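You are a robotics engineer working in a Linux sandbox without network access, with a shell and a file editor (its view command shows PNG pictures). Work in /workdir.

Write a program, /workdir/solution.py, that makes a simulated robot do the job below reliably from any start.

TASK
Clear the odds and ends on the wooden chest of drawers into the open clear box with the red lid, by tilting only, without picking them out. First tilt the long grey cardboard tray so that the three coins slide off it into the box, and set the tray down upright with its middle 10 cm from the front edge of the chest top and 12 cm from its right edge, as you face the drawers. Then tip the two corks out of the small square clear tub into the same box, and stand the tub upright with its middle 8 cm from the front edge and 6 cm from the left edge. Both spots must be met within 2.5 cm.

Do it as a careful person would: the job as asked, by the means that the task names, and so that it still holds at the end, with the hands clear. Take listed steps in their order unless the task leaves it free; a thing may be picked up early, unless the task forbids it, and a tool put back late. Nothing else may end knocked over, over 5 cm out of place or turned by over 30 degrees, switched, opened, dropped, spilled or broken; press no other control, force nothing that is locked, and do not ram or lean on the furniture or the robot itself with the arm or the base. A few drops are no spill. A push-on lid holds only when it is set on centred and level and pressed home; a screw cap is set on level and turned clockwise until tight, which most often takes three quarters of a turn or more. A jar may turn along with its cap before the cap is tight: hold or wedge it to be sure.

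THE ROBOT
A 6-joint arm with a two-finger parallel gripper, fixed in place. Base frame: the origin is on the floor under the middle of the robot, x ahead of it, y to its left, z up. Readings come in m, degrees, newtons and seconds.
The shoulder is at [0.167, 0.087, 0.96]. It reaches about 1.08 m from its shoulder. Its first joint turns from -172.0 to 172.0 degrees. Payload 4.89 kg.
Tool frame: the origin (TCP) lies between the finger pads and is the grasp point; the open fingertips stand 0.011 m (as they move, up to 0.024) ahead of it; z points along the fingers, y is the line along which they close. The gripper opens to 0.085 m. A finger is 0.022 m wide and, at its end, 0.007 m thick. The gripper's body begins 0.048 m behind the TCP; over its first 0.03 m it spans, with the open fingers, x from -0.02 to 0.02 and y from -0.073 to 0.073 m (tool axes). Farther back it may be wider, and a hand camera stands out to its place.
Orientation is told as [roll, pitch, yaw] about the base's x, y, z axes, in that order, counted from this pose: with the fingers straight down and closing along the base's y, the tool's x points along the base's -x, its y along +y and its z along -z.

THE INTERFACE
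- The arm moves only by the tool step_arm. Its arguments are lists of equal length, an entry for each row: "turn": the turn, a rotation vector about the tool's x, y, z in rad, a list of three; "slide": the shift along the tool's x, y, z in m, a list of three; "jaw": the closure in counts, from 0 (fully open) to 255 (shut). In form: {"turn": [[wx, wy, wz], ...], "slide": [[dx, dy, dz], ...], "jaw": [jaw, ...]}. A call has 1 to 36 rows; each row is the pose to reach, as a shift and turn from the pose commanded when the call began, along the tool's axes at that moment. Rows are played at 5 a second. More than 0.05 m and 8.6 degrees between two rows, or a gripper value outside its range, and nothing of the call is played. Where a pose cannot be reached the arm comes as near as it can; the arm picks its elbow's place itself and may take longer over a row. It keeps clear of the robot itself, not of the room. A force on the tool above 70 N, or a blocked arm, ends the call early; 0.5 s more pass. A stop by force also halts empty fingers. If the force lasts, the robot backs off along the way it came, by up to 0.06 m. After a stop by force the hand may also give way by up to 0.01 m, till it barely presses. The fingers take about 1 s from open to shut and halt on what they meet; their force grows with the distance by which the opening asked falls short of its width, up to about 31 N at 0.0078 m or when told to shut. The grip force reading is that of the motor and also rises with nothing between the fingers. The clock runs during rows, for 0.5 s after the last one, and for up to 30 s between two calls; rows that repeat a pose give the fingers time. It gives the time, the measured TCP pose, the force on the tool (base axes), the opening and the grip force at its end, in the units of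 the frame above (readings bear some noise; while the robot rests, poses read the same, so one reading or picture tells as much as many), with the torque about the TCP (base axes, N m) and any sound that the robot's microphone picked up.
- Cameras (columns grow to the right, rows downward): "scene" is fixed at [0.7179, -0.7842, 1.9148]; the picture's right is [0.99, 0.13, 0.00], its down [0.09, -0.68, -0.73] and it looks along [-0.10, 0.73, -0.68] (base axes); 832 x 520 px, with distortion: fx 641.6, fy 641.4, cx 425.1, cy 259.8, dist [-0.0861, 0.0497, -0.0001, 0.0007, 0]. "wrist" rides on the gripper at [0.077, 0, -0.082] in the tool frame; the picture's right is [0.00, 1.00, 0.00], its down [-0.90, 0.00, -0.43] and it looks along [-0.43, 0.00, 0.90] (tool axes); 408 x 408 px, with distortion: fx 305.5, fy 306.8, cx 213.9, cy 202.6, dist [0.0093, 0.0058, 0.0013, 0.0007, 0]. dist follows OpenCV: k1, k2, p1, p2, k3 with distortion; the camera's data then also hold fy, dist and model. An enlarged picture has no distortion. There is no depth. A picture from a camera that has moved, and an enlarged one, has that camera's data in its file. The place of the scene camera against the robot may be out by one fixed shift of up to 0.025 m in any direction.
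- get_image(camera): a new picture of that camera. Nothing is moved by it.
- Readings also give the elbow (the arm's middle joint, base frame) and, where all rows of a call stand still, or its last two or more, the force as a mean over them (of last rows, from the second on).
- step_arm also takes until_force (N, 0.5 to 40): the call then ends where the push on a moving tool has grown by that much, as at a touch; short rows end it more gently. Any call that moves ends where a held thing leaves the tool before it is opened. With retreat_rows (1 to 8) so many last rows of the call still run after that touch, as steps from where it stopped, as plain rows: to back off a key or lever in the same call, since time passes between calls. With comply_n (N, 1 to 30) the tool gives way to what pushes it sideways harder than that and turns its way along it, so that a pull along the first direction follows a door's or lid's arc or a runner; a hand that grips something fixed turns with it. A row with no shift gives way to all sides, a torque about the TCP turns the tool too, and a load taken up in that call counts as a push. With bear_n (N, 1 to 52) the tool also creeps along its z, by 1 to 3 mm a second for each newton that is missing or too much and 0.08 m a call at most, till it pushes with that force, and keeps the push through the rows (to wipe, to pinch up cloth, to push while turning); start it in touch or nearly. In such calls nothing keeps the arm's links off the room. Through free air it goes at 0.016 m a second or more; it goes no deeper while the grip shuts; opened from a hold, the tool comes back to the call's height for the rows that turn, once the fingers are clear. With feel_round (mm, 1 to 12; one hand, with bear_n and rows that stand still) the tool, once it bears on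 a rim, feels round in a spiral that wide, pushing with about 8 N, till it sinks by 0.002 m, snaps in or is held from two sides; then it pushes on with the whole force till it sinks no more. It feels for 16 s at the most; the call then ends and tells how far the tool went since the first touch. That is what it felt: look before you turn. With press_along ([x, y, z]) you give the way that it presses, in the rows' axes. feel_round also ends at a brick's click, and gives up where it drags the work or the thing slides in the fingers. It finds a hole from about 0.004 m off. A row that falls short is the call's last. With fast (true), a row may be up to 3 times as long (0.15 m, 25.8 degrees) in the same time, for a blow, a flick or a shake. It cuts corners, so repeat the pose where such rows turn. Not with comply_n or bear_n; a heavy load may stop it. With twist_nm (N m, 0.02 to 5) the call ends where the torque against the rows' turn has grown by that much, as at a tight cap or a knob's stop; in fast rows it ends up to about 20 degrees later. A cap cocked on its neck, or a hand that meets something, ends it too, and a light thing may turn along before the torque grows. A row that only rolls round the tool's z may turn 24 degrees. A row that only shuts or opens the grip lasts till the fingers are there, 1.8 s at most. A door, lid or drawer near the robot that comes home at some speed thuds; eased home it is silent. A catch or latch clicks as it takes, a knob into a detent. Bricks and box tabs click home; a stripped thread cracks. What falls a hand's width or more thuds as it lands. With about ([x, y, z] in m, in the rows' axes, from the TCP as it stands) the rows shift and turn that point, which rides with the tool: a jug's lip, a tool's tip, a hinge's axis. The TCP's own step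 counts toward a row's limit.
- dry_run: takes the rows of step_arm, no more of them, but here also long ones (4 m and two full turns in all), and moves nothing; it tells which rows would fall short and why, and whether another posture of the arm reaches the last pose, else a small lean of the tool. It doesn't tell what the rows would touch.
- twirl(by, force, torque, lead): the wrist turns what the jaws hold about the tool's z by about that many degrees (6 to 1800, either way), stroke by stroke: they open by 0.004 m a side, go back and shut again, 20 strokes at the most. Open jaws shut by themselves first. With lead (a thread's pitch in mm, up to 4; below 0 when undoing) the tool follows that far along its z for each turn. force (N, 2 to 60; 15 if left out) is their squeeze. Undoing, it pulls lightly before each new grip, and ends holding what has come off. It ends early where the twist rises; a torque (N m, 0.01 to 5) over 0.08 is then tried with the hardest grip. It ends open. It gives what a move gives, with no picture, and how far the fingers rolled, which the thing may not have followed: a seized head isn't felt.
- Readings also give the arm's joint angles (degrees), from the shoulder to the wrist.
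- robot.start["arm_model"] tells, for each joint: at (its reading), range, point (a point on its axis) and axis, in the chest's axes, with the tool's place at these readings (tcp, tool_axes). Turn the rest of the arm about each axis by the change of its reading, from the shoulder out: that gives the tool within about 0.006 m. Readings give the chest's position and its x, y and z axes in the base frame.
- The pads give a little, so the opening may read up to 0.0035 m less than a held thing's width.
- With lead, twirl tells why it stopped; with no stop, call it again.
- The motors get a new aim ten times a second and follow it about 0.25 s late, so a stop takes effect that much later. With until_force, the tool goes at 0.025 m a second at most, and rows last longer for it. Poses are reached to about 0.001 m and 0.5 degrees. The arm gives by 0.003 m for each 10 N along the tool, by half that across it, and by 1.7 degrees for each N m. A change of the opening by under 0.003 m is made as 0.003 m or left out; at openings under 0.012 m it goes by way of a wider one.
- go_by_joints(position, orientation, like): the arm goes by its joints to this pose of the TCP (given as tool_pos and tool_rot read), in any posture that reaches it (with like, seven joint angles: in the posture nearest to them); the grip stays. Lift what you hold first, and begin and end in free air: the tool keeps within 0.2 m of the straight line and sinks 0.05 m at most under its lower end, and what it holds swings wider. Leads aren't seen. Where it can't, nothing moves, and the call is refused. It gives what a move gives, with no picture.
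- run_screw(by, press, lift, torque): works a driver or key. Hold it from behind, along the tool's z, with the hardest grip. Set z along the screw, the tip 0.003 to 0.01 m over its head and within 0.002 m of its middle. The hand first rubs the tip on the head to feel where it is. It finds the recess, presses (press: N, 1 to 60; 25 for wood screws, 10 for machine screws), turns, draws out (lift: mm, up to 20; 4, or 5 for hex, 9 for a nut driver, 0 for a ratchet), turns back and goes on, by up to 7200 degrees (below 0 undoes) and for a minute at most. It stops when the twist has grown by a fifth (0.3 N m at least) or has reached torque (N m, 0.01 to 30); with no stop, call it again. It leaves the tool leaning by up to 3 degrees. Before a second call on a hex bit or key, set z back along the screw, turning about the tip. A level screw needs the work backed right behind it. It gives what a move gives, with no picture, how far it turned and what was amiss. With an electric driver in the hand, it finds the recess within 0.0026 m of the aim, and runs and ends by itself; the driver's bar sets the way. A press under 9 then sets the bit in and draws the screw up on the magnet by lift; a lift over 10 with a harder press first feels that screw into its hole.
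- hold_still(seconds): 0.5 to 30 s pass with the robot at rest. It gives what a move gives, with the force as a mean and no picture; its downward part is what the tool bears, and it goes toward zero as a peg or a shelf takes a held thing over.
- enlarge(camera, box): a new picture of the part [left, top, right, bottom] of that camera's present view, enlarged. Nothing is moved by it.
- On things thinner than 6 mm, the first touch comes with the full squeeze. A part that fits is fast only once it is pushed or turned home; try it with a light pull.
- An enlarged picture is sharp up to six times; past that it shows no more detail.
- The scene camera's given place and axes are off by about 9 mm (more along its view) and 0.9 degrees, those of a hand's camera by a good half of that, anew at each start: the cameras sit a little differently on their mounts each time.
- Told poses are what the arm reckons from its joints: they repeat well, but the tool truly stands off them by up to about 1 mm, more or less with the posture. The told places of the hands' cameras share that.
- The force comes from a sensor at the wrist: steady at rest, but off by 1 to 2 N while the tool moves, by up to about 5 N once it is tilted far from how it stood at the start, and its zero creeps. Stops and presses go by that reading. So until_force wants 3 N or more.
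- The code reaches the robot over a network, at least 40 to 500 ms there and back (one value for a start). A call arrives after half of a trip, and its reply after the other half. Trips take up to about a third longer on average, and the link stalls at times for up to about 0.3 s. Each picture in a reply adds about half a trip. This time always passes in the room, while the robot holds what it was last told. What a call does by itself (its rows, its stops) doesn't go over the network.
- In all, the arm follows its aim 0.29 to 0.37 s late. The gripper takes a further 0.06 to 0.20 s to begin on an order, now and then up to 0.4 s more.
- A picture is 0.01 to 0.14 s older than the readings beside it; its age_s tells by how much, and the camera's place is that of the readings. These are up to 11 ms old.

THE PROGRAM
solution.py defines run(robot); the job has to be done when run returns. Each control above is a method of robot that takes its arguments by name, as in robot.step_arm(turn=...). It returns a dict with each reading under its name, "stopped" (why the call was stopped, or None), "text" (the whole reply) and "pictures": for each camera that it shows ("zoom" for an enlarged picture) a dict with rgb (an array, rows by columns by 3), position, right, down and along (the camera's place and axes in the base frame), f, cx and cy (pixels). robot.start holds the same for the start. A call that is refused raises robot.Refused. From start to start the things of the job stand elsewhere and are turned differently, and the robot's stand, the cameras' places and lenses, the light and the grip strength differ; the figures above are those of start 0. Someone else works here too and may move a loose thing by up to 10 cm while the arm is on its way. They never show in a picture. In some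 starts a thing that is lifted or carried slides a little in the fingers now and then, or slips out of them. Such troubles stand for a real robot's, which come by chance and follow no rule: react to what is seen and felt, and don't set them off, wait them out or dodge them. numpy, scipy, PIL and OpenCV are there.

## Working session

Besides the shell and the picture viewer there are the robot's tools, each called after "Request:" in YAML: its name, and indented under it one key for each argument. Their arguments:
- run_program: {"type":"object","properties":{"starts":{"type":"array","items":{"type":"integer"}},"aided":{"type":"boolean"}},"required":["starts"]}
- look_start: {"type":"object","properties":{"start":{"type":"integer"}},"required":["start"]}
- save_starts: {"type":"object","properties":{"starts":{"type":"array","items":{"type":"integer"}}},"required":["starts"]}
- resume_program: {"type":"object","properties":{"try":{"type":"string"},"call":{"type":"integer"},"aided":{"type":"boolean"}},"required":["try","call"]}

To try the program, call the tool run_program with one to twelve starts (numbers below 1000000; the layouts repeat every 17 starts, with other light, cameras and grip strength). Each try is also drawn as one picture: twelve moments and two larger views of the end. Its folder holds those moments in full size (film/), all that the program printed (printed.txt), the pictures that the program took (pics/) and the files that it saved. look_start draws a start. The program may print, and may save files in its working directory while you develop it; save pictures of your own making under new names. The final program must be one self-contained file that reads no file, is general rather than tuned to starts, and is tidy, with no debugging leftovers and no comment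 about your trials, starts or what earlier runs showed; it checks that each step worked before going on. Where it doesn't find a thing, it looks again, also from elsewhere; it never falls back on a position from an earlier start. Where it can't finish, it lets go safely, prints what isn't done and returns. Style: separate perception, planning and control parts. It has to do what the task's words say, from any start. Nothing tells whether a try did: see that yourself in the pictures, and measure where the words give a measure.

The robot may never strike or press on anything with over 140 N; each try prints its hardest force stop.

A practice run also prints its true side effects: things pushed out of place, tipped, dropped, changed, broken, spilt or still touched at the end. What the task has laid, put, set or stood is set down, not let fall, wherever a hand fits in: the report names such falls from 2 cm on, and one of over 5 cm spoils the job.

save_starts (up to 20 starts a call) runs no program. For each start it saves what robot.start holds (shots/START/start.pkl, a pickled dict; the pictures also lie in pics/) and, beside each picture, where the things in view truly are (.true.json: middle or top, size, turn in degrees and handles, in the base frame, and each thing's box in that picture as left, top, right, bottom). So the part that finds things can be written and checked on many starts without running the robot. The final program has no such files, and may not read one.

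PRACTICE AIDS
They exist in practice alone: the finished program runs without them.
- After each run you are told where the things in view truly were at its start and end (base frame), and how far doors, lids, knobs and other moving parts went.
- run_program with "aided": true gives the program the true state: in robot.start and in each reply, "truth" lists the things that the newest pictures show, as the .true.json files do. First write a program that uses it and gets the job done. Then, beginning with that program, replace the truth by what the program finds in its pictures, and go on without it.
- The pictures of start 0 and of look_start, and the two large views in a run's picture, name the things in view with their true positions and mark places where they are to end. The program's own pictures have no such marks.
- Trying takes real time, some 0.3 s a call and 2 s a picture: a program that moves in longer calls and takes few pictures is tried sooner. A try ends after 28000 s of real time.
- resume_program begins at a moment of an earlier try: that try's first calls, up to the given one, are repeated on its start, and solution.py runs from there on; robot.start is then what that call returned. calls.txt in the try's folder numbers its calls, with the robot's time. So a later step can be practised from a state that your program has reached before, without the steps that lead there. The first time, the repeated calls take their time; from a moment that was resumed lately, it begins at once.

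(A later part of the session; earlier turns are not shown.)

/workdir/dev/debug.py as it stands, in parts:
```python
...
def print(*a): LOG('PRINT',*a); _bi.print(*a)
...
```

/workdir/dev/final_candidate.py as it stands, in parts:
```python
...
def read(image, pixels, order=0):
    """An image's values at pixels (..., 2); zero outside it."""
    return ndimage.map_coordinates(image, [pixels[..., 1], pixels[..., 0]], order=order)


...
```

```bash
cd /workdir && md5sum solution.py dev/final_candidate.py && wc -l solution.py && python3 -c "import ast;ast.parse(open('solution.py').read());print('parses')" && grep -nE "open\(|pickle|truth|imwrite|np\.save|np\.load" solution.py
```

```text
ba6742d4ee3f5b817656c6f0d01155af  solution.py
ba6742d4ee3f5b817656c6f0d01155af  dev/final_candidate.py
1386 solution.py
parses
```

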